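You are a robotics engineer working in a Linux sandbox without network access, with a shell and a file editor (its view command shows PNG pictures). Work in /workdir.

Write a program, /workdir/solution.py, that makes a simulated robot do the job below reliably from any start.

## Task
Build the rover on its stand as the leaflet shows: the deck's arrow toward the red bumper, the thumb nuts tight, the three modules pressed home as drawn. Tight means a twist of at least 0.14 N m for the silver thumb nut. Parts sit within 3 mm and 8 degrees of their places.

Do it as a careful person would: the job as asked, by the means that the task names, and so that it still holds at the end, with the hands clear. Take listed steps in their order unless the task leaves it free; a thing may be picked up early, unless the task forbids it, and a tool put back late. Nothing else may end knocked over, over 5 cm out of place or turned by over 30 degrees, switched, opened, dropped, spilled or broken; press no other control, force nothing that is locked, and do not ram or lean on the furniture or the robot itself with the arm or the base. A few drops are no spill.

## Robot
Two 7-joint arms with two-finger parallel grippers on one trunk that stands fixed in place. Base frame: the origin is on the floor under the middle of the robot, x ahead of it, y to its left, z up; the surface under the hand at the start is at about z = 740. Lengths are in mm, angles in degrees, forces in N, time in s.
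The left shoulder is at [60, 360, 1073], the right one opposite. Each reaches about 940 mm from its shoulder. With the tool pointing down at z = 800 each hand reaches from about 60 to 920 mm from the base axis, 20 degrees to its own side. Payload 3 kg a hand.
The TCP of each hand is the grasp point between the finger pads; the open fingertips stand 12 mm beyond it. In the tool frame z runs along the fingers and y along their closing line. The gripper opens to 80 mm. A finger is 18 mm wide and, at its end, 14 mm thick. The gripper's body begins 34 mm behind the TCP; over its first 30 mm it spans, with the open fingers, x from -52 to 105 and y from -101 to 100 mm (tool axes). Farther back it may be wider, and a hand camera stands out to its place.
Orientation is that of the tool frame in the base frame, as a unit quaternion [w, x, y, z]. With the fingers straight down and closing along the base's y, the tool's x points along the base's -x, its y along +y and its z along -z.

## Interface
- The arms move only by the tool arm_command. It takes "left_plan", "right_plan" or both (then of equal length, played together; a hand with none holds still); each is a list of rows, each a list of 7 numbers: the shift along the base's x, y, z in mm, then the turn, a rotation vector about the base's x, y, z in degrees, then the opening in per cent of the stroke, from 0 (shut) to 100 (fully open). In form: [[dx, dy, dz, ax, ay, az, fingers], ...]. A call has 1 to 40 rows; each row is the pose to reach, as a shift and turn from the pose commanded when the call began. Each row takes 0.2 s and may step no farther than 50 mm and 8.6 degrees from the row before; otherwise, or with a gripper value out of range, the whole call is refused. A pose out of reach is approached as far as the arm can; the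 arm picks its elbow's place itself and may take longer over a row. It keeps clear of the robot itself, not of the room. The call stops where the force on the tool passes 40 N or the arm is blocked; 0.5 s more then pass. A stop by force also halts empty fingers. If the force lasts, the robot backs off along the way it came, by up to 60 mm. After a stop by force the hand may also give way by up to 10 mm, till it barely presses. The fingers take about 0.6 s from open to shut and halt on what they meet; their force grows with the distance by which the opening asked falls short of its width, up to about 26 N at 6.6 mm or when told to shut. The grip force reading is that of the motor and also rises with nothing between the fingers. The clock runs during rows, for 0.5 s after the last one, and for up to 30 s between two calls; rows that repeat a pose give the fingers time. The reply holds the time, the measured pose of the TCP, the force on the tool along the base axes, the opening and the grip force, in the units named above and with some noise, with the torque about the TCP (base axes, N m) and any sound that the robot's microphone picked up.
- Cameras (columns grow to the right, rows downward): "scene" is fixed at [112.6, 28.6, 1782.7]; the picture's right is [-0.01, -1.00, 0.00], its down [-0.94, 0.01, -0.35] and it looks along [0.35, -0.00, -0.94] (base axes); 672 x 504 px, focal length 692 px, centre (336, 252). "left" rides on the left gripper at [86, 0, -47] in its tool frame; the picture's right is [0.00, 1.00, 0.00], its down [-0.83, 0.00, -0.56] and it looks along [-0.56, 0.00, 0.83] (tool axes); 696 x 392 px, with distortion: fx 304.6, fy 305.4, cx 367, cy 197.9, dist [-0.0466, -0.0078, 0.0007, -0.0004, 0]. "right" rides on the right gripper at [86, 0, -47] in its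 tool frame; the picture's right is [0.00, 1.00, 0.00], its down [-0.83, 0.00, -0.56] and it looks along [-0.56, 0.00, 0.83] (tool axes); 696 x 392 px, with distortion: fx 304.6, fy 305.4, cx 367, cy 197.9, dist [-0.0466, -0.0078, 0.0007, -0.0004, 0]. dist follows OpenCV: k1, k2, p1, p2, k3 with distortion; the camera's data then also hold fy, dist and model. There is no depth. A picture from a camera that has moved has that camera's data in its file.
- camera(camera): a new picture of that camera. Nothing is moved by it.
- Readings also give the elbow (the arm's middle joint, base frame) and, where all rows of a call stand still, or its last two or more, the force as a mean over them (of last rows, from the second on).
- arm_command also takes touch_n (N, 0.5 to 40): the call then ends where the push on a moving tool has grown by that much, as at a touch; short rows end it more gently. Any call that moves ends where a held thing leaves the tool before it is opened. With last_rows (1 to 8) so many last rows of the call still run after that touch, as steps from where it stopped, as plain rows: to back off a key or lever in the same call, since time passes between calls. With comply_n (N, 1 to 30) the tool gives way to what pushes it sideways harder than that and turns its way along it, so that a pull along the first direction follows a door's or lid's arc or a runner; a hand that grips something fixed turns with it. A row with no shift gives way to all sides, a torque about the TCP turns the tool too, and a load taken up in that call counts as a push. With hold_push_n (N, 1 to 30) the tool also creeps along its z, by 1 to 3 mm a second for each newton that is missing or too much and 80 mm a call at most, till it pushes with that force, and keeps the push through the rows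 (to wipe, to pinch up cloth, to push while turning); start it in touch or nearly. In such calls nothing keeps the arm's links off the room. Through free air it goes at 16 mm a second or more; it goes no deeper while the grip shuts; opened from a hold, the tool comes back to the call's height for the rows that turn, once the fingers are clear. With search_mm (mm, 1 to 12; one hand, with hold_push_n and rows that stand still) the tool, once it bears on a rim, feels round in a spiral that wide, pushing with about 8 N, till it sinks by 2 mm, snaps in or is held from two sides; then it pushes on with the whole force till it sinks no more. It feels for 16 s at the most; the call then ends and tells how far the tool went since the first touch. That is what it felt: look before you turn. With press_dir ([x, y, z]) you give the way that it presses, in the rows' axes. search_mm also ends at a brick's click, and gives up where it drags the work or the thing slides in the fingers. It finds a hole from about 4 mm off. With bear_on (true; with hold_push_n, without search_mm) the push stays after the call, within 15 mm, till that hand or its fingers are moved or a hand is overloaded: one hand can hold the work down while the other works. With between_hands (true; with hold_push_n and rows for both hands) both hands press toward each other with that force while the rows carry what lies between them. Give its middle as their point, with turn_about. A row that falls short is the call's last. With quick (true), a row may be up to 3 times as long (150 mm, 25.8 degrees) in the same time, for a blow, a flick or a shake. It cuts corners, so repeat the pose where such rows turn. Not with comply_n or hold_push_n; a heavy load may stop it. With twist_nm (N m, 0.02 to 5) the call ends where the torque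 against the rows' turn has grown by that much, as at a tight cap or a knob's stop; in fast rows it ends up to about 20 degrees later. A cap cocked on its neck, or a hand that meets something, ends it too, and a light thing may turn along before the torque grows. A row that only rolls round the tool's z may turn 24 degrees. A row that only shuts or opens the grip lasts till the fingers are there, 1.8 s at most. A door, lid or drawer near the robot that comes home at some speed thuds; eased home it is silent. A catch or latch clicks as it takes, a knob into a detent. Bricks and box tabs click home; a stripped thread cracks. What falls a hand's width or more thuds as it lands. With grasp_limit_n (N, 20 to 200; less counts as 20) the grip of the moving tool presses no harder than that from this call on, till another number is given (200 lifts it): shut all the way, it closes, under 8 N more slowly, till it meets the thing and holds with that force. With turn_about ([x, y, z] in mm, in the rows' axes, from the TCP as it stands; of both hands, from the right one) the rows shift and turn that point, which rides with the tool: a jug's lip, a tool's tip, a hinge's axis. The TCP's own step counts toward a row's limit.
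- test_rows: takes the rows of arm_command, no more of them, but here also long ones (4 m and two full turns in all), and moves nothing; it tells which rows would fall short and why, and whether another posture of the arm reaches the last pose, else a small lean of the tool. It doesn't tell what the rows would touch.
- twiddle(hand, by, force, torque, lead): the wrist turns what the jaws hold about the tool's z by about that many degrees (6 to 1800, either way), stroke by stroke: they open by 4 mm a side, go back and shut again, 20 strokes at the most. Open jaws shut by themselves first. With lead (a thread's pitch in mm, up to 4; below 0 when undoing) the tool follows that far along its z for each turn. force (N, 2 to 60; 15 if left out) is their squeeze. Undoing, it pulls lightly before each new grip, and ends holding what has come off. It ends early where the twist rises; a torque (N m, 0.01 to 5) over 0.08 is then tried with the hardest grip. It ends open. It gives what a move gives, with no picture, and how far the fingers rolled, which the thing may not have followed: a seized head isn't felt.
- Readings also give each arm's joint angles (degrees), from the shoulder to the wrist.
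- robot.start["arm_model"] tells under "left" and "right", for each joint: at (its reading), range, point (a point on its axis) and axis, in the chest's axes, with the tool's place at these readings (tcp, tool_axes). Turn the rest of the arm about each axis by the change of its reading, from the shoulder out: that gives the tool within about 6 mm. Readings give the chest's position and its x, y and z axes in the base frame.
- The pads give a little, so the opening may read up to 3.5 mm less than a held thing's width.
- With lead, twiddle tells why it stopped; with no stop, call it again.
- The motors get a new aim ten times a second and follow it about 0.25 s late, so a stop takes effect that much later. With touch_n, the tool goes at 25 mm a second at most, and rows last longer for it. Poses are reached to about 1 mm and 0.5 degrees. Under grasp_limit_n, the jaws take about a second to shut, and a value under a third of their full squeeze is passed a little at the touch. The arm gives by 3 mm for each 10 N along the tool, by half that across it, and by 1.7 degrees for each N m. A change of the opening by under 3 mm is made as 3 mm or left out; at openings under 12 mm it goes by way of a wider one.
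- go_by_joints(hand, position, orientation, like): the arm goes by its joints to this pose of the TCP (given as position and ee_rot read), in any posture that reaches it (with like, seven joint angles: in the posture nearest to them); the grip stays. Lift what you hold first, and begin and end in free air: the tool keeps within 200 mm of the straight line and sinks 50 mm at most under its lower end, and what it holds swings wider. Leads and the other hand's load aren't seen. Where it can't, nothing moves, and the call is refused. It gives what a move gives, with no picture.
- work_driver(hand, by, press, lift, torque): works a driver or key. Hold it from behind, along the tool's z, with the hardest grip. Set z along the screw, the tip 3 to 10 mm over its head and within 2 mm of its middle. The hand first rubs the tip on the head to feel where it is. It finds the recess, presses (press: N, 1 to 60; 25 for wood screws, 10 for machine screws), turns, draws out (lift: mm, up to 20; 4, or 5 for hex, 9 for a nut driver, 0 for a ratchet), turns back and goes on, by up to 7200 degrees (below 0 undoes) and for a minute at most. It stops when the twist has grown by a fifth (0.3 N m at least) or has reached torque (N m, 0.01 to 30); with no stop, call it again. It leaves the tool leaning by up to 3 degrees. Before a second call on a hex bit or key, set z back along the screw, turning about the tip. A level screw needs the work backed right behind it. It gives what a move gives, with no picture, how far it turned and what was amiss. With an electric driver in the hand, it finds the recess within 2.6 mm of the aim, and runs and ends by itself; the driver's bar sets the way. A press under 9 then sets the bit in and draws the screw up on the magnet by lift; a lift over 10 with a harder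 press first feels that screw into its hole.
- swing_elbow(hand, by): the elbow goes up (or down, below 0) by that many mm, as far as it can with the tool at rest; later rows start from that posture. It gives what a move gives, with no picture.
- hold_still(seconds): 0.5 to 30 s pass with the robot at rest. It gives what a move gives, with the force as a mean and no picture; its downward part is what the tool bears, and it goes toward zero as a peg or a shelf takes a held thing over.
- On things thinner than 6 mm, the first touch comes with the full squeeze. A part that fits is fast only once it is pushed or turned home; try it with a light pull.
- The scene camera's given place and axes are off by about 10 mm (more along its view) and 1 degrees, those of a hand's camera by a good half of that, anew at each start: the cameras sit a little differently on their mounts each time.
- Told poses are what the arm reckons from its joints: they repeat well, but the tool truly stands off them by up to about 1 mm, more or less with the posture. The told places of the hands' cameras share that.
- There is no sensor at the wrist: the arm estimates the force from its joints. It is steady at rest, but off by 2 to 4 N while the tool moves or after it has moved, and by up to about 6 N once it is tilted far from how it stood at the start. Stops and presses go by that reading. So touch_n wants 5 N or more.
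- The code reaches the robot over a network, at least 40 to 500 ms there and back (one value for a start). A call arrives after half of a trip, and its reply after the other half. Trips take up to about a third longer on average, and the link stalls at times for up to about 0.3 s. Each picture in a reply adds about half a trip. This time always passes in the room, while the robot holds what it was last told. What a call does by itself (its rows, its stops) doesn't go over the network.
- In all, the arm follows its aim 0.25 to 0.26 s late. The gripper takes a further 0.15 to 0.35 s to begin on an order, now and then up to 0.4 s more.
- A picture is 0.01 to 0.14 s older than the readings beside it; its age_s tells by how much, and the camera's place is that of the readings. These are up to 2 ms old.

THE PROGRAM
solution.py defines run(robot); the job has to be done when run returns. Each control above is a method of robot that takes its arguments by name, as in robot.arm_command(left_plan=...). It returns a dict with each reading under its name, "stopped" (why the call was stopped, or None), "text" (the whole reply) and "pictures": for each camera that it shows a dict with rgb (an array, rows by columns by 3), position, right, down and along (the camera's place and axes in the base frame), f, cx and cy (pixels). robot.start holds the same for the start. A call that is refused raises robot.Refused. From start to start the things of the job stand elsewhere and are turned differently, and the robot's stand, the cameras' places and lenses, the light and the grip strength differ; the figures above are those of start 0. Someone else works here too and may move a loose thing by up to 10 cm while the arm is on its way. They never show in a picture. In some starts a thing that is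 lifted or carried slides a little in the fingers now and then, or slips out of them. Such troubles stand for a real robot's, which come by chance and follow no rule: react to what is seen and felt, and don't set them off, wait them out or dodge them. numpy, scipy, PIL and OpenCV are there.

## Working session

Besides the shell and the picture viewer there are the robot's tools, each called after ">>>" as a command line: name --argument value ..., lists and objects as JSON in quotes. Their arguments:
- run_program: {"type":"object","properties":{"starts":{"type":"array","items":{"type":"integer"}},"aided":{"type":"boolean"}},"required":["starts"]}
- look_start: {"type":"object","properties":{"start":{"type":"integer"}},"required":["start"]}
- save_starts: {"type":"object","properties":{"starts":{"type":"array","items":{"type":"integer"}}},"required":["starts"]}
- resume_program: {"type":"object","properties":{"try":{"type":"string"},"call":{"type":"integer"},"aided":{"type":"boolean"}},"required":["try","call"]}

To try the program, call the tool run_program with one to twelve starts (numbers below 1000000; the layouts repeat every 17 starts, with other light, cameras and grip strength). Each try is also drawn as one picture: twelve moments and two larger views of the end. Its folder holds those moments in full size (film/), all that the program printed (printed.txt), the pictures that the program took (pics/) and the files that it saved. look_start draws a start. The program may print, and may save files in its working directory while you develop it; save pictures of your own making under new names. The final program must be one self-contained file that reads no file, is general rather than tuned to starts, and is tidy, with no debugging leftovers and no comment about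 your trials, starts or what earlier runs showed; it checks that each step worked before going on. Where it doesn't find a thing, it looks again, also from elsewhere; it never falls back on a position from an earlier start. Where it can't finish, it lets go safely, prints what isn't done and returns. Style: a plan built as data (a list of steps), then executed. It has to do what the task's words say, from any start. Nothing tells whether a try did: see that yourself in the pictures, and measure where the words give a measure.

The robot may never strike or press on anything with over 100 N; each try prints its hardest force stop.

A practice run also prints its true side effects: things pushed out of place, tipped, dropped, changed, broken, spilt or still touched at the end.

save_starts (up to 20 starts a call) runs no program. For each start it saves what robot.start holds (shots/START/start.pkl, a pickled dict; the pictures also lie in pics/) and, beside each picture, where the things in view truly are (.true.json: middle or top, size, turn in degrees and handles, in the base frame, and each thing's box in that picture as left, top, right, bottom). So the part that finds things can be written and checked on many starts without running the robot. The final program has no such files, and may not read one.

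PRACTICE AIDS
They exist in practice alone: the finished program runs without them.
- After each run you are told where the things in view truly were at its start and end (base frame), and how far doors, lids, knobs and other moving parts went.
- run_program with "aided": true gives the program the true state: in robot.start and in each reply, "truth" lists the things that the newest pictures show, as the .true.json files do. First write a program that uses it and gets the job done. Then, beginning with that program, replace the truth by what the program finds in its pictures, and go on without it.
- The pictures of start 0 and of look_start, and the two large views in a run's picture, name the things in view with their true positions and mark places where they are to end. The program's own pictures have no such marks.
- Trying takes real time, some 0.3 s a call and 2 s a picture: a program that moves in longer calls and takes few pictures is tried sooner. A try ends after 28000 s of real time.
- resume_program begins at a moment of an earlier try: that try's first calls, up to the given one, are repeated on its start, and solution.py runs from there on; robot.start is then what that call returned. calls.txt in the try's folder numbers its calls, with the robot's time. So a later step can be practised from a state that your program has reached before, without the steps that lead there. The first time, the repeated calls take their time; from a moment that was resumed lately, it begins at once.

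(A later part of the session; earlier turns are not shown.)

```bash
cd /workdir/dev; cat src/j_job.py
```

```text
# ---------------------------------------------------------------- the steps of the job

# Where a part belongs, how far above that it begins to go in, the heights at which it may be let go, how far
# it may stand proud till it is made fast, and whether it is a push fit.
Seat = namedtuple("Seat", "name kind pose entry drops proud plugged", defaults=[(0,), 0, False])
PROBES = [0 * X] + [far * turn(a * Z) @ X for far in (0.8, 1.6) for a in (0, 180, 90, 270, 45, 225, 135, 315)]
LEVEL = (10, 10, 0.01, 0.001, 0.001, 3)
TIPPING_PUSH, FIRM_PUSH, HARDEST_PUSH = 10, 19, 31
TIGHT, NUT_GRIP, WRIST_STROKE = 0.16, 32, 282


def goals_of(seat):
    return [(0.25 * k, moved(seat.pose, drop * Z)) for k, drop in enumerate(seat.drops)]


def rolled(tool, start, end):
    """Tool poses, a row apart, that turn clockwise from one angle to another."""
    count = max(1, int(np.ceil(abs(end - start) / 23.6)))
    return list(stepped(tool, np.outer(np.linspace(start, end, count + 1), np.r_[0 * Z, -Z])))


class Builder(Hands):
    """Each step either does its part of the job and sees that it is done, or raises a Setback and can be tried anew."""

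    def find_kit(self):
        """Finds the mat from above, then calibrates the cameras and finds all that lies about from near by."""
        views, score = [], 0
        for ahead, aside in ((520, 220), (640, 260), (420, 300)):
            if score < 0.9:
                for arm in self.arms:
                    arm.frame = np.eye(4)
                    arm.swing(self.lookout(arm, ahead, aside)) or arm.slide(self.lookout(arm, ahead, aside))
                views += [arm.look() for arm in self.arms]
                frame, score = locate_kit(views)
        if score < 0.7:
            raise Setback("the kit isn't in sight")
        frame = frame @ fit(FIXTURES, np.eye(4), [view.placed(frame, np.eye(4)) for view in views], (), LEVEL, (8, 5, 3))[0]
        self.scene = Scene([(LEAFLET, pose((0, 230, 139), turn(60 * X)))])
        for arm in self.arms:
            arm.frame = frame
        self.working = self.arms[0]
        sweeps = [(arm, self.sweep(arm)) for arm in self.arms[::-1]]
        points = []
        for arm, views in sweeps:
            arm.correction, seen = calibrate(views)
            points.append(seen)
        for doubt, reaches in ((LEVEL, (28, 18, 11, 7)), ((10, 10, 10, 0.001, 0.001, 3), (4, 2, 1.5))):
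            views = [view.placed(frame, arm.correction) for arm, views in sweeps for view in views]
            shift, share = fit(FIXTURES, np.eye(4), views, (), doubt, reaches)
            frame = frame @ shift
        if share < 0.4:
            raise Setback("the pictures don't agree on where the kit is")
        views = [view.placed(frame, arm.correction) for arm, views in sweeps for view in views]
        for arm in self.arms:
            arm.frame = frame
        self.scene = Scene(locate_leaflet(views, inward(frame, np.concatenate(points))) + locate_clutter(views))
        self.scene.things.append(Thing(KINDS["deck"], fit(DECK, pose(DECK_ON_RAILS), views, (), LEVEL, (12, 7, 4, 2))[0]))
        self.scene.update(views)

    def find_parts(self):
        """Looks for the parts that are missing: where they were, at odd spots, and then all over the table."""
        for wide in (False, True):
            if wide and self.scene.missing():
                turned = RANDOM.uniform(-30, 30)
                self.scene.update([view for arm in self.by_turn() for view in self.sweep(arm, turned)])
            for _ in range(4):
                if self.scene.missing() and self.scene.leads:
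                    spot, radius = self.scene.leads.pop(0)
                    self.scene.update(self.look_round(spot, 3 + radius // 60, (130 + radius, 190 + radius)), spot, radius)

    def review(self, spot):
        """After a setback: frees the hand, looks at what lies round the spot, and finds what has gone missing."""
        if self.scene and self.scene.things:
            self.recover()
            self.follow_board()
            if spot is not None:
                self.scene.update(self.look_round(spot, 3, (190, 240)), spot, 90)
            self.find_parts()

    def follow_board(self):
        """Looks whether the work board, which lies loose, has been shifted, and keeps the frame on it."""
        views = self.look_round(np.array([0, -70, PLATE_TOP]), 3, (250, 290))
        riders = [(CHASSIS, np.eye(4))] + self.scene.bodies()[1:]
        still = fit(BOARD, np.eye(4), views, riders, (0.3, 0.03), (2,))[1]
        guesses = pose(sorted(itertools.product(range(-60, 61, 20), range(-60, 61, 20), [0]), key=length))
        wide = (fit(FIXTURES, guess, views, (), LEVEL, (28, 18, 11))[0] for guess in guesses if still < 0.35)
        for guess in itertools.chain([np.eye(4)], wide):
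            shift, share = fit(BOARD, guess, views, [(shape, guess @ at) for shape, at in riders], LEVEL, (12, 7, 4, 2))
            if share > max(still + 0.15, 0.55):
                for arm in self.arms:
                    arm.frame = arm.frame @ shift
                return self.scene.leave_behind(inverse(shift))

    def locate_seat(self, seat, views, others):
        """Where a seat is by these pictures of the chassis or of the deck, which both have a little play."""
        shape, home = (DECK, DECK_SEAT.pose) if seat.pose[2, 3] > DECK_TOP else (CHASSIS, np.eye(4))
        others = [body for body in others if body[0] not in (shape, FIXTURES)]
        near = fit(shape, home, views, others, (0.5, 0.5, 0.4, 0.005, 0.005, 0.1), (5, 3, 2))
        far = fit(shape, home, views, others, (3, 3, 0.4, 0.005, 0.005, 0.3), (15, 10, 6, 3, 2))
        found, share = far if far[1] > near[1] + 0.05 else near
        return found @ inverse(home) @ seat.pose if share > 0.25 else seat.pose

    def make_room(self, seats):
        """Sets aside the parts that the growing rover would put out of reach."""
        for number, seat in enumerate(seats):
            built = [(earlier.kind.shape, earlier.pose) for earlier in seats[:number]]
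            if not built or seats[number - 1].kind is seat.kind:
                continue
            for _ in range(2 * seat.kind.count + 2):
                if not any(self.move_away(thing) or self.free_up(thing) for thing in self.hemmed_in(seat, built)):
                    break

    def hemmed_in(self, seat, built):
        """The parts for a seat that lie near the chassis and will be hard to fetch once these bodies are there."""
        for thing in self.scene.loose(seat.kind):
            if np.all(abs(thing.spot[:2] - 25 * Y[:2]) < (215, 150)) and thing.stopovers < 2:
                later = self.scene.relief(thing).plus(built)
                if not best_transfer(thing.kind, thing.pose, goals_of(seat), later, self.arms, 2.5):
                    yield thing

    def move_away(self, thing):
        """Takes a part to a free place from which it can be fetched later; tells whether there was a way."""
        number = [seat.kind for seat in SEATS].index(thing.kind)
        relief = self.scene.relief(thing)
        later = relief.plus([(seat.kind.shape, seat.pose) for seat in SEATS[:number]] + [thing.body])
        transfer = best_stopover(thing.kind, thing.pose, goals_of(SEATS[number]), relief, self.by_turn(), later)
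        if transfer:
            self.shift(thing, transfer)
        return bool(transfer)

    def free_up(self, thing):
        """Makes room round a part: sets a neighbour aside, or drags the part out; tells whether there was a way."""
        if any(self.move_away(other) for other in self.scene.neighbours(thing)):
            return True
        if not self.drag(thing):
            return False
        self.review(thing.spot)
        return True

    def shift(self, thing, transfer):
        self.take(thing, transfer)
        thing.stopovers += 1
        self.set_down(transfer.arm, transfer.put)

    def fetch(self, seat):
        """Takes the handiest part for a seat, setting it down in between where one grasp won't do."""
        goals = goals_of(seat)
        for _ in range(5):
            options = []
            urgent = [thing for thing in self.scene.obstacles(seat) if thing.kind is seat.kind]
            for thing in sorted(self.scene.loose(seat.kind), key=lambda thing: (thing not in urgent, length(thing.spot))):
                direct = best_transfer(seat.kind, thing.pose, goals, self.scene.relief(thing), self.by_turn())
                options.append((direct.cost if direct else np.inf, thing, direct))
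                if options[-1][0] < 2.2:
                    break
            for cost, thing, direct in sorted(options, key=lambda option: (option[1] not in urgent, option[0])):
                relief, detour = self.scene.relief(thing), None
                if cost > 3 + 2 * thing.stopovers:
                    detour = best_stopover(seat.kind, thing.pose, goals, relief, self.by_turn(), relief)
                if detour and detour.cost / 2 + 1 < cost:
                    self.shift(thing, detour)
                    break
                if direct:
                    self.take(thing, direct)
                    return direct
            else:
                if not any(self.free_up(thing) for _, thing, _ in options):
                    break
        raise Setback(f"no {seat.kind.name} lies where a hand can take it", options[0][1].spot if options else None)

    def line_up(self, arm, seat):
        """Brings the load over its seat, by pictures that show both; gives the tool's pose for the part at home."""
        for _ in range(4):
            view = self.study_load(arm)
            load = view.tool @ arm.held
            home = self.locate_seat(seat, [view], self.scene.bodies(arm.load) + [(seat.kind.shape, load)])
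            tool = likest(seat.kind, load, at_height(home, seat.pose[2, 3])) @ inverse(arm.held)
            hover = moved(tool, (seat.entry + 12) * Z)
            mm, degrees = apart(view.tool, hover)
            if mm < 3 and degrees < 4:
                return tool
            lowest = moved(tool[None], (max(seat.drops) + 2) * Z)
            if np.isinf(arm.strain(lowest) + crowding(self.scene.relief(arm.load), lowest, view.opening)):
                break
            arm.slide(hover, 8)
        raise Setback(f"the {seat.kind.name} sits badly in the fingers")

    def push(self, arm, lowest, rim=np.inf, on_rim=HARDEST_PUSH, tipping=0 * X):
        """Pushes down, a little more each time, till something snaps in; above the height of a rim, less hard.

        A hard push beyond the end of the stand tips the rover; given the way of that, the hand braces against it.
        """
        lean = 0.2 * unit((inward(arm.frame, arm.linkage.points[0]) - arm.tool[:3, 3]) * (1, 1, 0))
        in_line = arm.tool[:3, 3]
        for _ in range(28):
            at, force, home = arm.tool[:3, 3], arm.reading("wrist_force")[2], arm.snapped
            if at[2] < lowest or force > (on_rim if at[2] > rim else HARDEST_PUSH):
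                break
            if force < TIPPING_PUSH:
                in_line = at
            brace = -tipping * np.clip((at - in_line) @ tipping - 0.1, 0, 1.5)
            if not arm.play([moved(arm.aim, 1.3 * (lean - Z) + brace)]) or home:
                break

    def ease(self, arm):
        """Takes the load off the hand where it is."""
        arm.slide(pose(arm.tool[:3, 3], arm.aim[:3, :3]), 3)

    def lower_in(self, arm, seat, drop):
        """Feels for the way into a loose seat, in ever wider rings, and lowers the load till it is a drop from home."""
        for number, probe in enumerate(PROBES):
            if number % 3 == 0:
                tool = self.line_up(arm, seat)
            arm.settle(moved(tool, turn_onto(X, tool[:3, 0] * (1, 1, 0)) @ probe + (seat.entry + 2) * Z))
            arm.sink(tool[2, 3] + drop + 0.2)
            if arm.tool[2, 3] - tool[2, 3] < max(drop + 3, seat.entry - 8):
                return
            arm.slide(moved(tool, (seat.entry + (12 if number % 3 == 2 else 2)) * Z), 4)
        raise Setback(f"the {seat.kind.name} didn't go into its place", seat.pose[:3, 3])

    def plug_in(self, arm, seat):
        """Pushes a module into its socket, trying a little to the sides where it stays on the rim."""
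        for number, probe in enumerate(PROBES[:9]):
            tool = self.line_up(arm, seat)
            rim = tool[2, 3] + seat.entry - 1.4
            arm.settle(moved(tool, 1.5 * turn_onto(X, tool[:3, 0] * (1, 1, 0)) @ probe + (seat.entry + 2) * Z))
            self.push(arm, tool[2, 3] - 3, rim, FIRM_PUSH + number, np.sign(seat.pose[0, 3]) * X)
            if arm.snapped or arm.tool[2, 3] < rim:
                return
            arm.slide(moved(tool, (seat.entry + 12) * Z), 4)
        raise Setback(f"the {seat.kind.name} didn't go into its socket", seat.pose[:3, 3])

    def place(self, seat):
        """Fetches a part, puts it in its seat and looks whether it is there."""
        for thing in self.scene.loose(seat.kind):
            if sits_in(seat.kind, thing.pose, seat.pose, seat.proud) and not self.scene.seated(seat):
                thing.seat = seat
        if self.scene.seated(seat):
            return
        for _ in range(4):
            others = [thing for thing in self.scene.obstacles(seat) if thing.kind is not seat.kind]
            if not any(self.move_away(thing) or self.free_up(thing) for thing in others):
                break
        transfer = self.fetch(seat)
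        arm, thing = transfer.arm, transfer.arm.load
        drop = (transfer.put.tool @ transfer.held)[2, 3] - seat.pose[2, 3]
        self.travel(arm, moved(transfer.put.tool, (seat.entry + 12 - drop) * Z))
        arm.snapped = False
        if seat.plugged:
            self.plug_in(arm, seat)
        else:
            self.lower_in(arm, seat, drop)
        self.ease(arm)
        self.let_go(arm, transfer.put.opening)
        thing.pose, thing.seat, thing.fast = likest(seat.kind, thing.pose, seat.pose), seat, arm.snapped
        if not thing.fast:
            self.approve(seat, [arm.look()])

    def seen_in(self, seat, views):
        """Whether these pictures show a part in its seat; if so, they also tell how proud it stands."""
        thing, kind = self.scene.seated(seat), seat.kind
        home = self.locate_seat(seat, views, self.scene.bodies())
        findings = [confirm(kind, moved(home, high * Z), views, self.scene.bodies(thing), (1.5, 3))
                    for high in np.arange(0, seat.proud + 1, 2.5)]
        best = max(filter(None, findings), key=merit, default=None)
        if not (best and plausible(best) and sits_in(kind, best.pose, home, seat.proud * (not thing.fast))):
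            return False
        proud = np.clip(best.pose[2, 3] - home[2, 3], 0, seat.proud)
        thing.pose = likest(kind, thing.pose, at_height(home, seat.pose[2, 3] + proud))
        return True

    def approve(self, seat, views):
        """Sees that a part that isn't fast yet is in its seat, taking more pictures where these leave a doubt."""
        thing = self.scene.seated(seat)
        if not self.seen_in(seat, views):
            views = self.look_round(thing.spot, 3, NEAR, thing)
            if not self.seen_in(seat, views):
                thing.seat = None
                self.refind(thing, views)
                raise Setback(f"the {seat.name} doesn't sit in its place")

    def look_over(self):
        return [view for x in (-45, 45) for view in self.look_round(np.array([x, 0, 65]), 2, (210, 250))]

    def inspect(self, seats):
        """Looks these seats over from all sides, and mends what is amiss."""
        views = self.look_over()
        for seat in filter(self.scene.seated, seats):
            self.approve(seat, views)
        for seat in seats:
            self.place(seat)

    def sign_off(self, seats):
        """Looks the finished rover over."""
        views = self.look_over()
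        for seat in seats:
            thing = self.scene.seated(seat)
            if not (self.seen_in(seat, views) or self.seen_in(seat, self.look_round(thing.spot, 3, NEAR, thing))):
                raise Setback(f"the {seat.name} isn't seen in its place")

    def over_nut(self, seat, opening):
        """Sets open jaws round a nut, with the wrist wound back for a long stroke; gives the arm and the tool's pose."""
        tools = pose(seat.pose[:3, 3] + (FINGERTIP + 2) * Z, np.array([tool_axes(yaw) for yaw in range(0, 360, 6)]))
        options = []
        for arm in self.by_turn():
            joints, way = arm.linkage.solve(arm.frame @ tools)[0][:, 6], arm.linkage.axes[6] @ arm.linkage.tool[:3, 2]
            wound_back = abs(joints - (arm.linkage.low[6] + 20 if way > 0 else arm.linkage.high[6] - 20))
            options.append((np.median(arm.strain(tools)) + 0.3 * len(options), arm, tools[wound_back.argmin()]))
        _, arm, tool = min(options, key=lambda option: option[0])
        self.travel(arm, moved(tool, 35 * Z))
        arm.set_jaws(opening)
        view, nut = arm.look(), self.scene.seated(seat)
        seen, share = fit(NUT, nut.pose, [view], self.scene.bodies(nut), (1, 1, 0.1, 0.1, 0.1, 0.1), (8, 5, 3, 2))
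        tool = moved(tool, np.clip(seen[:3, 3] - nut.pose[:3, 3], -1.5, 1.5) * (0.6, 0.6, 0) * (share > 0.5))
        if not arm.settle(tool, 0.5, touch_n=14):
            raise Setback("the fingers met something beside the thumb nut", nut.spot)
        return arm, tool

    def stroke(self, arm, tool, start, end, opening):
        """Turns a nut from one angle to another and opens the jaws.

        Gives the tool's pose, better centred, and the twist that the nut bore: by how much the wrist's reading fell
        as the jaws opened, for the reading's error stays the same while the arm stands still.
        """
        arm.play(rolled(tool, start, start))
        if not -2.5 < arm.grip(NUT_GRIP) - 2 * NUT.high[0] < 1.5:
            arm.set_jaws(opening)
            raise Setback("the jaws missed the thumb nut")
        gripped = [arm.tool]
        turned = arm.play(rolled(moved(tool, -1.5 * Z), start, end))
        gripped.append(arm.tool)
        twist = arm.reading("wrist_torque")[2]
        arm.set_jaws(opening)
        if not turned:
            raise Setback("the wrist was stopped while turning the thumb nut")
        for held in gripped:
            tool = moved(tool, 0.6 * held[:3, 1] * (1, 1, 0) * np.clip(-inward(held, tool[:3, 3])[1], -1, 1))
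        return tool, twist - arm.reading("wrist_torque")[2]

    def tighten(self, seat):
        """Runs a nut down in long strokes till the pads slip on it, then measures in short ones that it is tight."""
        self.place(seat)
        nut, opening = self.scene.seated(seat), 2 * NUT.high[0] + 6
        for strokes in (9, 2, 4):
            arm, tool = self.over_nut(seat, opening)
            for _ in range(strokes):
                tool, _ = self.stroke(arm, tool, 0, WRIST_STROKE, opening)
                arm.play(rolled(moved(tool, 2 * Z), WRIST_STROKE, 0))
            twists = []
            while len(twists) < 12 and not nut.fast:
                tool, twist = self.stroke(arm, tool, 7 * len(twists), 7 * len(twists) + 8, opening)
                twists.append(twist)
                nut.fast = np.sum(np.array(twists) >= TIGHT) > 1
            self.let_go(arm, opening)
            if nut.fast:
                nut.pose = at_height(nut.pose, seat.pose[2, 3])
                return
            self.approve(seat, [arm.look()])
        raise Setback(f"the {seat.name} doesn't come tight")

    def point_at(self, arm, spot, lean=0):
        """Brings the shut fingertips just over what stands at a spot, the hand turned and leaning to its own side."""
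        tool = pose(spot, tool_axes(90 - 90 * arm.outside, -lean)) @ pose((-9 * np.sign(lean), 0, -FINGERTIP))
        tool = moved(tool, (3 - headroom(self.scene.relief().wider[2], finger_points(tool[None], 0))[0]) * Z)
        self.travel(arm, moved(tool, 35 * Z), 0)
        if not arm.settle(tool, 0.5):
            raise Setback(f"the {arm.side} hand was stopped over the rover", spot)
        return tool

    @contextmanager
    def holding_down(self, arm, spot):
        """Keeps one hand's fingertips on the rover while the other hand works."""
        self.point_at(arm, spot, 25)
        arm.slide(moved(arm.aim, -4 * Z), 2)
        self.working = None
        try:
            yield
        finally:
            self.withdraw()
            self.working = arm
            self.let_go(arm, 0)

    def press(self, seat):
        """Presses a module that hasn't snapped in yet home with the fingertips, while the far end is held down."""
        self.place(seat)
        thing, spot = self.scene.seated(seat), seat.pose[:3, 3]
        if thing.fast:
            return
        helper, arm = self.arms if spot[0] >= 0 else self.arms[::-1]
        with self.holding_down(helper, spot * (-1, 1, 1)) if spot[0] else nullcontext():
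            arm.snapped = False
            self.push(arm, self.point_at(arm, thing.pose[:3, 3])[2, 3] - seat.proud - 7)
            firm = arm.reading("wrist_force")[2] > HARDEST_PUSH
            self.ease(arm)
            self.let_go(arm, 0)
        if arm.snapped:
            thing.pose = seat.pose
        else:
            self.approve(seat, self.look_round(spot, 3, NEAR, thing))
            if not firm or thing.pose[2, 3] > spot[2] + 2:
                raise Setback(f"the {seat.name} hasn't gone home")
        thing.fast = True


def sits_in(kind, where, home, proud):
    off = difference(home, likest(kind, home, where))
    return length(off[:2]) < 2.4 and -2.4 < off[2] < proud + 2.4 and length(off[3:]) < 6


def actions_for(seat):
    return [Builder.place] + [Builder.press] * seat.plugged + [Builder.tighten] * (seat.kind is KINDS["thumb nut"])


# ---------------------------------------------------------------- the plan

PLACES = ["rear left", "front left", "rear right", "front right"]
DRIVE_SEATS = [Seat(f"{place} wheel drive", KINDS["wheel drive"], pose((x, y, 52.7), turn(180 * Z * (y < 0))), 6.2)
               for place, (x, y) in zip(PLACES, POCKETS)]
BATTERY_SEAT = Seat("battery", KINDS["battery"], pose(51.5 * Z), 6.2)
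SPACER_SEATS = [Seat(f"{place} spacer", KINDS["spacer"], pose((x, y, 54)), 39, drops=(1, 7, 14, 22))
                for place, (x, y) in zip(PLACES, STUDS)]
DECK_SEAT = Seat("deck", KINDS["deck"], pose(DECK_TOP * Z), 15)
NUT_SEATS = [Seat(f"{place} thumb nut", KINDS["thumb nut"], pose((x, y, 75)), 12, drops=(4,), proud=5)
             for place, (x, y) in zip(PLACES, STUDS)]
MODULE_SEATS = [Seat(name, KINDS[name], pose(at), 7, proud=5, plugged=True) for name, at
                in (("controller", (80, 0, 80.4)), ("motor driver", (-78, 0, 81)), ("range sensor", (0, 0, 120)))]
UNDER_DECK, ON_TOP = DRIVE_SEATS + [BATTERY_SEAT] + SPACER_SEATS, [DECK_SEAT] + NUT_SEATS + MODULE_SEATS
SEATS = UNDER_DECK + ON_TOP

Step = namedtuple("Step", "name action arguments tries needed", defaults=[(), 10, True])


def steps_for(seats):
    return [Step(f"{action.__name__} the {seat.name}", action, [seat]) for seat in seats for action in actions_for(seat)]


PLAN = [
    Step("find the kit", Builder.find_kit, tries=3),
    Step("find the parts", Builder.find_parts, tries=2, needed=False),
    Step("make room round the chassis", Builder.make_room, [SEATS], tries=6, needed=False),
    *steps_for(UNDER_DECK),
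    Step("check the parts under the deck", Builder.inspect, [UNDER_DECK]),
    *steps_for(ON_TOP),
    Step("check the rover", Builder.sign_off, [ON_TOP], tries=2),
]


def attempt(builder, step):
    """Carries a step out, anew after each setback; tells whether it worked."""
    spot = None
    for number in range(step.tries):
        try:
            if number:
                builder.review(spot)
            step.action(builder, *step.arguments)
            return True
        except (Setback, builder.refused) as trouble:
            spot = getattr(trouble, "spot", None)
            print(f"{step.name}: {trouble}")
    return False


def run(robot):
    builder = Builder(robot)
    for number, step in enumerate(PLAN):
        if not attempt(builder, step) and step.needed:
            print("Not done:", ", ".join(step.name for step in PLAN[number:]))
            break
    else:
        print("The rover is built.")
    builder.withdraw()
```

```bash
cd /workdir/dev; cat src/i_hands.py src/f_arm.py
```

```text
# ---------------------------------------------------------------- moving, looking, taking and leaving

# Where each hand looks on its own side of the table: x, y, and the camera's yaw and lean.
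SURVEY = [(150, -60, -70, 5), (380, -30, -60, 10), (360, -140, 0, 28), (200, -140, 0, 12), (50, -140, 0, 28),
          (20, 0, 80, -12), (180, -130, 90, 10), (330, 20, 100, 10), (370, 90, 160, 28), (210, 90, 180, 16),
          (50, 100, 180, 28), (230, -60, 170, 48)]
NEAR = (150, 190, 240)


def hand_points(arm, tools):
    """Points on the hand and its load, for each tool pose."""
    points = [carried(tools, PALM_SHELL), finger_points(tools, arm.reading("opening"))]
    return np.concatenate(points + ([carried(tools @ arm.held, arm.load.kind.skin)] if arm.load else []), 1)


class Hands:
    """The two arms at the table, of which one works at a time."""

    def __init__(self, robot):
        self.arms, self.scene, self.working = [Arm(robot, "left"), Arm(robot, "right")], None, None
        self.refused = robot.Refused

    def rest_pose(self, arm):
        return inverse(arm.frame) @ pose((400, 400 * arm.outside, 1200), tool_axes(0))

    def lookout(self, arm, ahead=520, aside=220):
        return inverse(arm.frame) @ pose((ahead, aside * arm.outside, 1120), tool_axes(0, 18))

    def by_turn(self):
        """The arms, the one at work first."""
        return sorted(self.arms, key=lambda arm: arm is not self.working)

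    def nearer_arm(self, spot):
        return max(self.arms, key=lambda arm: arm.outside * outward(arm.frame, spot)[1] + 160 * (arm is self.working))

    def retire(self):
        if self.working:
            self.travel(self.working, self.rest_pose(self.working))
        self.working = None

    def travel(self, arm, goal, opening=None):
        """Takes the hand up, across and down to a pose, as low as is clear of everything; the jaws are set aloft."""
        if arm is not self.working:
            self.retire()
            self.working = arm
        relief, shares = self.scene.relief(arm.load).wider[15], np.linspace(0, 1, 30)[:, None]
        near = abs(arm.posture(goal) - arm.reading("joint angles")).max() < 12
        for rise in range(0, 260, 12):
            level = min(arm.aim[2, 3], goal[2, 3]) + rise
            first, last = (moved(end, max(level - end[2, 3], 0) * Z) for end in (arm.aim, goal))
            if near:
                way = stepped(first, shares * difference(first, last))
            else:
                joints = arm.reading("joint angles") + (arm.posture(first) - arm.posture(arm.aim) + 180) % 360 - 180
                way = inverse(arm.frame) @ arm.linkage.forward(joints + shares * (arm.posture(last) - joints))[0]
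            if headroom(relief, hand_points(arm, way)).min() > (6 if near else 24):
                break
        free = apart(arm.aim, first)[0] < 1 or arm.slide(first, 25 if arm.load else 35)
        free = free and (arm.slide(last, 20) if near else arm.cross(last))
        if free and opening is not None:
            arm.set_jaws(opening)
        if not (free and (apart(last, goal)[0] < 1 or arm.slide(goal, 14))):
            raise Setback(f"the {arm.side} hand was stopped on its way")

    def observe(self, arm, spot, eyes=(), then=None, fars=NEAR, but=None):
        """A picture of a spot from where nothing hides it, and from another side than the given eyes."""
        tools = np.array([arm.viewpoint(spot, far, tool_axes(yaw, lean))
                          for far in fars for yaw in range(0, 360, 15) for lean in (-16, 0, 14, 28)])
        relief, sights = self.scene.relief(but), arm.eyes(tools) - spot
        costs = arm.strain(tools) + length(sights) / 60 + 3 * ramp(angle(sights, Z), 32, 60)
        costs += 20 * ramp(headroom(relief.wider[15], hand_points(arm, tools)), 25, 10)
        for shift in 8 * directions(6) * (1, 1, 0):
            costs += 0.6 * (clearance(relief, spot + shift + np.linspace(0.08, 0.9, 40)[:, None] * sights[:, None]) < 0)
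        for eye in eyes:
            costs += 3 * ramp(angle(sights, eye - spot), 50, 10)
        postures = arm.linkage.solve(arm.frame @ tools)[0]
        costs += abs(postures - (arm.reading("joint angles") if then is None else arm.posture(then))).max(1) / 150
        if np.isinf(costs.min()):
            raise Setback(f"the {arm.side} hand can't get a look at the place")
        self.travel(arm, tools[costs.argmin()])
        return arm.look()

    def look_round(self, spot, count, fars, but=None):
        arm, views = self.nearer_arm(spot), []
        arm.set_jaws(STROKE)
        for _ in range(count):
            views.append(self.observe(arm, spot, [view.eye for view in views], fars=fars, but=but))
        return views

    def sweep(self, arm, turned=0):
        """Pictures of one hand's side of the table."""
        views = []
        for x, y, yaw, lean in SURVEY:
            spot, leans = np.array([-arm.outside * x, y, 15]), lean + np.array([0, -8, 8, -16, 16, -28, 28])
            tools = np.array([arm.viewpoint(spot, 230, tool_axes(90 - arm.outside * yaw + turned + more, tilt))
                              for more in (0, 25, -25) for tilt in leans])
            clear = headroom(self.scene.relief().wider[15], hand_points(arm, tools)) > 25
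            for tool in tools[clear & (arm.strain(tools) < 1.5)][:1]:
                self.travel(arm, tool)
                arm.set_jaws(STROKE)
                views.append(arm.look())
        return views

    def refind(self, thing, views):
        """Corrects a part's pose from new pictures; one that isn't there any more is struck off."""
        kind, others = thing.kind, self.scene.bodies(thing)
        finding = confirm(kind, thing.pose, views, others)
        if not (finding and credible(finding) and finding.share > 0.62):
            finding = identify(thing.spot, [kind], views, others, self.scene.relief(thing)) or finding
        lenient = kind.round or thing in self.scene.once_lost
        if not (finding and (credible(finding) or lenient and plausible(finding))):
            self.scene.lose(thing)
            raise Setback(f"the {kind.name} isn't where it was")
        thing.pose = likest(kind, thing.pose, finding.pose)
        if kind.round and abs(thing.pose[2, 2]) > np.cos(np.radians(7)):
            thing.pose = likest(kind, thing.pose, pose(thing.pose[:3, 3], turn(180 * X * (thing.pose[2, 2] < 0))))
            standing = lowered(kind, thing.pose, BARE_BENCH)
            if 1.8 < apart(standing, thing.pose)[0] < 5:
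                thing.pose = fit(kind.shape, standing, views, others, LEVEL, (8, 4, 2))[0]

    def take(self, thing, transfer):
        """Looks at a part from two sides, grasps it as planned and lifts it."""
        arm, kind, planned, (_, tool, opening) = transfer.arm, thing.kind, thing.pose, transfer.pick
        ready = backed_off(tool, 50)
        views = [self.observe(arm, thing.spot, [arm.eyes(ready)], ready, but=thing)]
        arm.set_jaws(opening)
        self.travel(arm, ready)
        self.refind(thing, views + [arm.look()])
        shifts = np.array(list(itertools.product((0, -1, 1, -2, 2), (0, -0.8, 0.8), (0, -0.7, -1.4, -2.1))))
        tools = thing.pose @ inverse(planned) @ tool @ pose(shifts)
        relief = self.scene.relief(thing)
        costs = crowding(relief, tools, opening) + 0.6 * length(shifts)
        mm, degrees = apart(planned, thing.pose)
        if mm > 8 or degrees > 12 or np.isinf(costs.min()):
            raise Setback(f"the {kind.name} lies otherwise than it seemed")
        tool = tools[costs.argmin()]
        self.scene.shunned.append(tool)
        if not (arm.settle(backed_off(tool, 20), 0.7) and arm.settle(tool, 0.5, touch_n=14)):
            raise Setback(f"the fingers met something beside the {kind.name}", thing.spot)
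        arm.load = thing
        width = arm.grip()
        arm.held = moved(transfer.held, inward(arm.tool, tools[0, :3, 3]) * (1, 0, 1))
        if not -3.6 < width - transfer.width < 1.5:
            self.let_go(arm, opening)
            raise Setback(f"the jaws missed the {kind.name}", thing.spot)
        out = moved(arm.aim, way_out(kind, thing.pose, tool, width, relief))
        if not arm.play([stepped(arm.aim, share * difference(arm.aim, out)) for share in (0.3, 0.6, 1)]
                        + [moved(out, rise * Z) for rise in (5, 12, 20)]):
            raise Setback(f"the {kind.name} didn't come up", thing.spot)
        self.scene.shunned.pop()

    def let_go(self, arm, opening):
        """Opens the jaws and draws them back."""
        if arm.load:
            arm.load.pose, arm.load = arm.tool @ arm.held, None
        arm.set_jaws(opening)
        arm.play([backed_off(arm.aim, back) for back in (3, 8, 16, 27, 40, 50)])

    def study_load(self, arm):
        """Takes a picture and corrects from it how the load sits in the fingers."""
        view, kind = arm.look(), arm.load.kind
        if view.opening < 4:
            raise Setback(f"the {kind.name} has slipped out")
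        others = [(shape, inverse(view.tool) @ where) for shape, where in self.scene.bodies(arm.load)]
        view.placed(view.told_tool, arm.correction)
        arm.held = fit_held(kind, arm.held, view, others)
        return view.placed(arm.frame, arm.correction)

    def set_down(self, arm, put):
        """Stands the load on the bench, with the tool about as planned."""
        self.travel(arm, moved(put.tool, 22 * Z))
        self.study_load(arm)
        thing, relief = arm.load, self.scene.relief(arm.load)
        down = min(headroom(relief, outward(arm.aim @ arm.held, thing.kind.skin)) + 0.6,
                   headroom(relief, finger_points(arm.aim[None], put.opening))[0] - 0.5)
        arm.slide(moved(arm.aim, -down * Z), 5, touch_n=12)
        self.let_go(arm, put.opening)
        thing.pose = toppled(thing.kind, thing.pose, relief)

    def set_aside(self, arm):
        """Leaves the load, as it is held now, at a free place or else where it came from."""
        kind, relief = arm.load.kind, self.scene.relief(arm.load)
        stops = [(number, stop) for number, rest in enumerate(kind.steady_rests)
                 for stop in stops_for(kind, rest, arm.tool[:3, 3], relief, 40)]
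        dislikes, stops = map(np.array, zip(*stops, (8, arm.load.pose)))
        tools = moved(stops @ inverse(arm.held), np.array([0, 2, 5, 9, 16])[:, None, None] * Z)
        costs = slant(-tools[..., 2, 2]) + np.arange(5)[:, None] ** 1.5 + dislikes
        reach, = best_reaches(relief, [arm], tools.reshape(1, -1, 4, 4), arm.reading("opening")[None], costs.reshape(1, -1))
        if np.isinf(reach.cost[0]):
            raise Setback(f"there is no place to set the {kind.name} down")
        self.set_down(arm, Reach(*(column[0] for column in reach)))

    def drag(self, thing):
        """Drags a part that no hand can grasp into the open, under the fingertips; tells whether there was a way."""
        way = best_drag(thing.kind, thing.pose, self.scene.relief(thing), self.by_turn())
        if way:
            _, arm, tool, opening, shift = way
            self.travel(arm, backed_off(tool, 50), opening)
            self.scene.shunned.append(tool)
            if arm.settle(moved(tool, 3.5 * Z), 0.7, touch_n=10):
                arm.sink(tool[2, 3] - 2, 1.2)
                arm.slide(moved(arm.aim, shift), 4, touch_n=14)
                thing.pose = moved(thing.pose, shift)
            arm.slide(moved(arm.tool, 4 * Z), 4)
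            self.let_go(arm, opening)
        return bool(way)

    def recover(self):
        """After a setback: brings the working hand into free air, with nothing in it."""
        arm = self.working
        if not arm:
            return
        arm.pause(1.5)
        if arm.load and arm.reading("opening") < 4:
            arm.load.pose = lowered(arm.load.kind, arm.tool @ arm.held, self.scene.relief(arm.load))
            self.scene.lose(arm.load)
            arm.load = None
        if arm.load and apart(arm.tool @ arm.held, arm.load.pose)[0] < 5:
            self.let_go(arm, arm.reading("opening") + 6)
        if headroom(self.scene.relief(arm.load).wider[15], hand_points(arm, arm.tool[None]))[0] < 20:
            arm.slide(moved(arm.tool, 45 * Z) if arm.load else backed_off(arm.tool, 35), 8)
        if arm.load:
            self.study_load(arm)
            self.set_aside(arm)

    def withdraw(self):
        """Leaves whatever is held on the bench, and takes the hands away."""
        for _ in range(3):
            try:
                self.recover()
                return self.retire()
            except (Setback, self.refused) as trouble:
                print(f"take the hands away: {trouble}")


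# ---------------------------------------------------------------- the arms

class Linkage:
    """The kinematics of one arm, for many postures at once."""

    def __init__(self, start, side):
        model, chest = start["arm_model"][side], pose(start["chest position"], np.transpose(start["chest axes"]))
        self.zero, self.points = np.array(model["at"]), outward(chest, model["point"])
        self.axes = unit(model["axis"]) @ chest[:3, :3].T
        self.tool = tool_pose(start, side)
        self.low, self.high = np.array(model["range"], float).T
        self.low[3], self.low[5], self.high[3] = 27, -26, 176

    def forward(self, joints):
        """Tool poses, wrist places, and how the tools move with each joint (in units of 200 mm and of radians)."""
        axes, at, spins, pivots = np.eye(3)[None], np.zeros((len(joints), 3)), [], []
        for axis, point, change in zip(self.axes, self.points, np.radians(joints - self.zero).T[..., None, None]):
            pivots.append(at + axes @ point)
            cross = np.cross(np.eye(3), axis)
            axes = axes @ (np.eye(3) + np.sin(change) * cross + (1 - np.cos(change)) * (cross @ cross))
            spins.append(axes @ axis)
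            at = pivots[-1] - axes @ point
        tools, spins = pose(at, axes) @ self.tool, np.stack(spins, 1)
        sweeps = np.cross(spins, tools[:, None, :3, 3] - np.stack(pivots, 1)) / 200
        return tools, pivots[5], np.concatenate([sweeps, spins], 2)

    def solve(self, tools):
        """Elbow-up postures for tool poses, their wrist places, and their strain: from 0, infinite out of reach."""
        wrists = tools[:, :3, 3] - 200 * tools[:, :3, 2] - self.points[0]
        bearing = np.degrees(np.arctan2(wrists[:, 1], wrists[:, 0]))
        yaw = np.degrees(np.arctan2(-tools[:, 1, 0] - tools[:, 0, 1], tools[:, 1, 1] - tools[:, 0, 0]))
        way = np.sign(self.axes[0, 2])
        joints = np.tile([0.0, 15, 0, 120, 0, 45, 0], (len(tools), 1))
        joints[:, 0], joints[:, 6] = way * bearing, way * (bearing - yaw)
        ease = np.array([1, 1, 0.05, 1, 1, 1, 1])[:, None]
        for _ in range(10):
            reached, wrists, rates = self.forward(joints)
            miss = difference(reached, tools) / np.repeat([200, np.degrees(1)], 3)
            push = np.linalg.solve(rates.swapaxes(1, 2) @ (ease * rates) + 1e-3 * np.eye(6), miss[..., None])
            change = np.degrees(ease * rates @ push)[..., 0]
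            joints += change * np.minimum(1, 25 / (abs(change).max(1, keepdims=True) + 1e-9))
        middle = (self.low[6] + self.high[6]) / 2
        joints[:, 6] = (joints[:, 6] - middle + 180) % 360 + middle - 180
        room = np.minimum(joints - self.low, self.high - joints).min(1)
        strain = ramp(room, 25, 6) ** 2 + ramp(abs(joints[:, 4]), 45, 130) + ramp(abs(joints[:, 2]), 10, 30)
        fine = (room > 6) & (length(miss) < 0.01) & (abs(joints[:, 4]) < 130) & (abs(joints[:, 2]) < 30)
        return joints, wrists, np.where(fine, strain, np.inf)


def tool_pose(readings, side):
    w, x, y, z = readings[side + "_ee_rot"]
    return pose(readings[side + "_position"], Rotation.from_quat([x, y, z, w]).as_matrix())


def tool_axes(yaw, lean=0):
    """Fingers down; the camera looks toward yaw, and more steeply as lean grows."""
    return turn(yaw * Z) @ turn((180 + lean) * Y)


def backed_off(tools, far):
    return tools @ pose(-far * Z)


class Setback(Exception):
    """Something didn't go as planned and has to be tried anew, after a look round the spot if one is given."""

    def __init__(self, message, spot=None):
        super().__init__(message)
        self.spot = spot


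class Arm:
    """One arm with its hand, its camera and what it holds. Its poses are in the frame that it has been given."""

    def __init__(self, robot, side):
        self.robot, self.side, self.outside = robot, side, 1 if side == "left" else -1
        self.linkage = Linkage(robot.start, side)
        self.reply, self.commanded, self.jaws = robot.start, tool_pose(robot.start, side), STROKE
        self.mount = inverse(self.commanded) @ camera_pose(robot.start["pictures"][side])
        self.frame, self.correction = np.eye(4), np.eye(4)
        self.load, self.held, self.barred, self.snapped = None, np.eye(4), [], False

    def reading(self, name):
        return np.array(self.reply[f"{self.side}_{name}"], float)

    @property
    def tool(self):
        return inverse(self.frame) @ tool_pose(self.reply, self.side)

    @property
    def aim(self):
        return inverse(self.frame) @ self.commanded

    def strain(self, tools):
        """How awkward these tool poses are for this arm; infinite where it can't take them."""
        _, wrists, strain = self.linkage.solve(self.frame @ tools)
        ends = np.array([wrists, (self.frame @ tools)[:, :3, 3]])
        crossing = np.max(-self.outside * ends[..., 1], 0)
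        other_arm = length(ends[..., :2] - self.linkage.points[0, :2] * (1, -1)).min(0)
        folded = length(wrists - self.linkage.points[1])
        along, _, high = inward(self.frame, wrists).T
        fine = (crossing < 280) & (high > 165) & (along < WALL - 95) & (other_arm > 235) & (wrists[:, 0] > 120)
        strain = strain + ramp(crossing, 0, 280) ** 2 + ramp(high, 215, 165) + ramp(other_arm, 300, 235)
        strain += ramp(folded, 280, 220) + ramp(wrists[:, 0], 200, 120)
        for mm, degrees in (apart(refused, tools) for refused in self.barred):
            strain += 6 * ramp(mm, 160, 80) * ramp(degrees, 60, 15)
        return np.where(fine, strain, np.inf)

    def play(self, poses, jaws=None, **guards):
        """Takes the tool through poses, with one opening or one for each; tells whether it went all the way."""
        openings = np.broadcast_to(np.clip(self.jaws if jaws is None else jaws, 0, STROKE), len(poses))
        for first in range(0, len(poses), 40):
            part = self.frame @ np.array(poses[first:first + 40])
            rows = np.c_[difference(self.commanded, part), 100 * openings[first:first + 40] / STROKE]
            self.reply = self.robot.arm_command(**{f"{self.side}_plan": rows.tolist()}, **guards)
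            self.commanded, self.jaws = part[-1], rows[-1, 6] * STROKE / 100
            self.snapped |= self.heard("snap")
            short = "out of reach" in self.reply["text"]
            if short:
                self.barred.append(poses[-1])
            if short or self.reply["stopped"]:
                self.commanded = tool_pose(self.reply, self.side)
                return False
        return True

    def slide(self, goal, step=35, **guards):
        """Goes straight to a pose, so many mm a row, and slower at the end."""
        six = difference(self.aim, goal)
        count = int(np.ceil(max(length(six[:3]) / step, length(six[3:]) / 7, 1)))
        shares = np.r_[np.arange(1, count), count - 0.3, count] / count
        return self.play(stepped(self.aim, shares[:, None] * six), **guards)

    def set_jaws(self, opening):
        if abs(opening - self.jaws) > 1:
            self.play([self.aim] * 2, opening)
        return self.reading("opening")

    def grip(self, limit=200):
        self.play([self.aim] * 2, 0, grasp_limit_n=limit)
        return self.reading("opening")

    def heard(self, sound):
        return any(line.startswith("heard") and sound in line for line in self.reply["text"].splitlines())

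    def posture(self, goal):
        joints = self.linkage.solve((self.frame @ goal)[None])[0]
        return np.clip(joints[0], self.linkage.low + 2, self.linkage.high - 2)

    def swing(self, goal, like=None):
        """Goes to a pose by the joints, and ends with the elbow up; tells whether the robot found a way."""
        target, like = self.frame @ goal, self.posture(goal) if like is None else like
        x, y, z, w = Rotation.from_matrix(target[:3, :3]).as_quat().tolist()
        try:
            self.reply = self.robot.go_by_joints(hand=self.side, position=target[:3, 3].tolist(),
                                                 orientation=[w, x, y, z], like=like.tolist())
        except self.robot.Refused:
            return False
        self.commanded = target
        if self.reply["stopped"] or max(apart(self.tool, goal)) > 4:
            self.commanded = tool_pose(self.reply, self.side)
            raise Setback(f"the {self.side} hand was stopped on its way")
        return True

    def cross(self, goal):
        """Swings to a pose, in short hops where the robot finds no long way; a pose that it won't take is barred."""
        if self.swing(goal):
            return True
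        postures = np.linspace(self.reading("joint angles"), self.posture(goal), 6)[1:-1]
        for number, (hop, posture) in enumerate(zip(inverse(self.frame) @ self.linkage.forward(postures)[0], postures)):
            if (self.swing(hop, posture) or number < 2 and self.slide(hop, 20)) and self.swing(goal):
                return True
        self.barred.append(goal)
        return False

    def settle(self, goal, within=0.3, **guards):
        """Creeps to a pose till the tool is measured there; the aim then differs by what the joints stick."""
        free = self.slide(goal, 6, **guards)
        for _ in range(4):
            miss = difference(self.tool, goal)
            if not free or length(self.reading("wrist_force")) > 9 or not within < length(miss[:3] * (1, 1, 0.5)) < 3:
                break
            free = self.play([stepped(self.aim, 0.7 * miss)])
        return free and apart(self.tool, goal)[0] < 2

    def sink(self, lowest, lag=2.6):
        """Lowers the tool to a height, or till it lags behind its aim, as it does by 3 mm for each 10 N."""
        free = self.tool[2, 3] - self.aim[2, 3]
        while self.tool[2, 3] > lowest and self.tool[2, 3] - self.aim[2, 3] < free + lag:
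            if not self.slide(moved(self.aim, -np.clip(self.tool[2, 3] - lowest, 1, lag + 0.4) * Z), 3):
                break

    def eyes(self, tools):
        return (tools @ self.mount @ self.correction)[..., :3, 3]

    def viewpoint(self, spot, far, axes):
        """The tool pose, with these axes, from which the camera looks at a spot."""
        camera = self.mount @ self.correction
        return pose(spot - axes @ outward(camera, (0, -0.1 * far, far)), axes)

    def pause(self, seconds):
        self.reply = self.robot.hold_still(seconds=seconds)

    def look(self):
        self.pause(0.5)
        picture = self.robot.camera(camera=self.side)["pictures"][self.side]
        return View(picture, self.mount, self.reading("opening")).placed(self.frame, self.correction)
```

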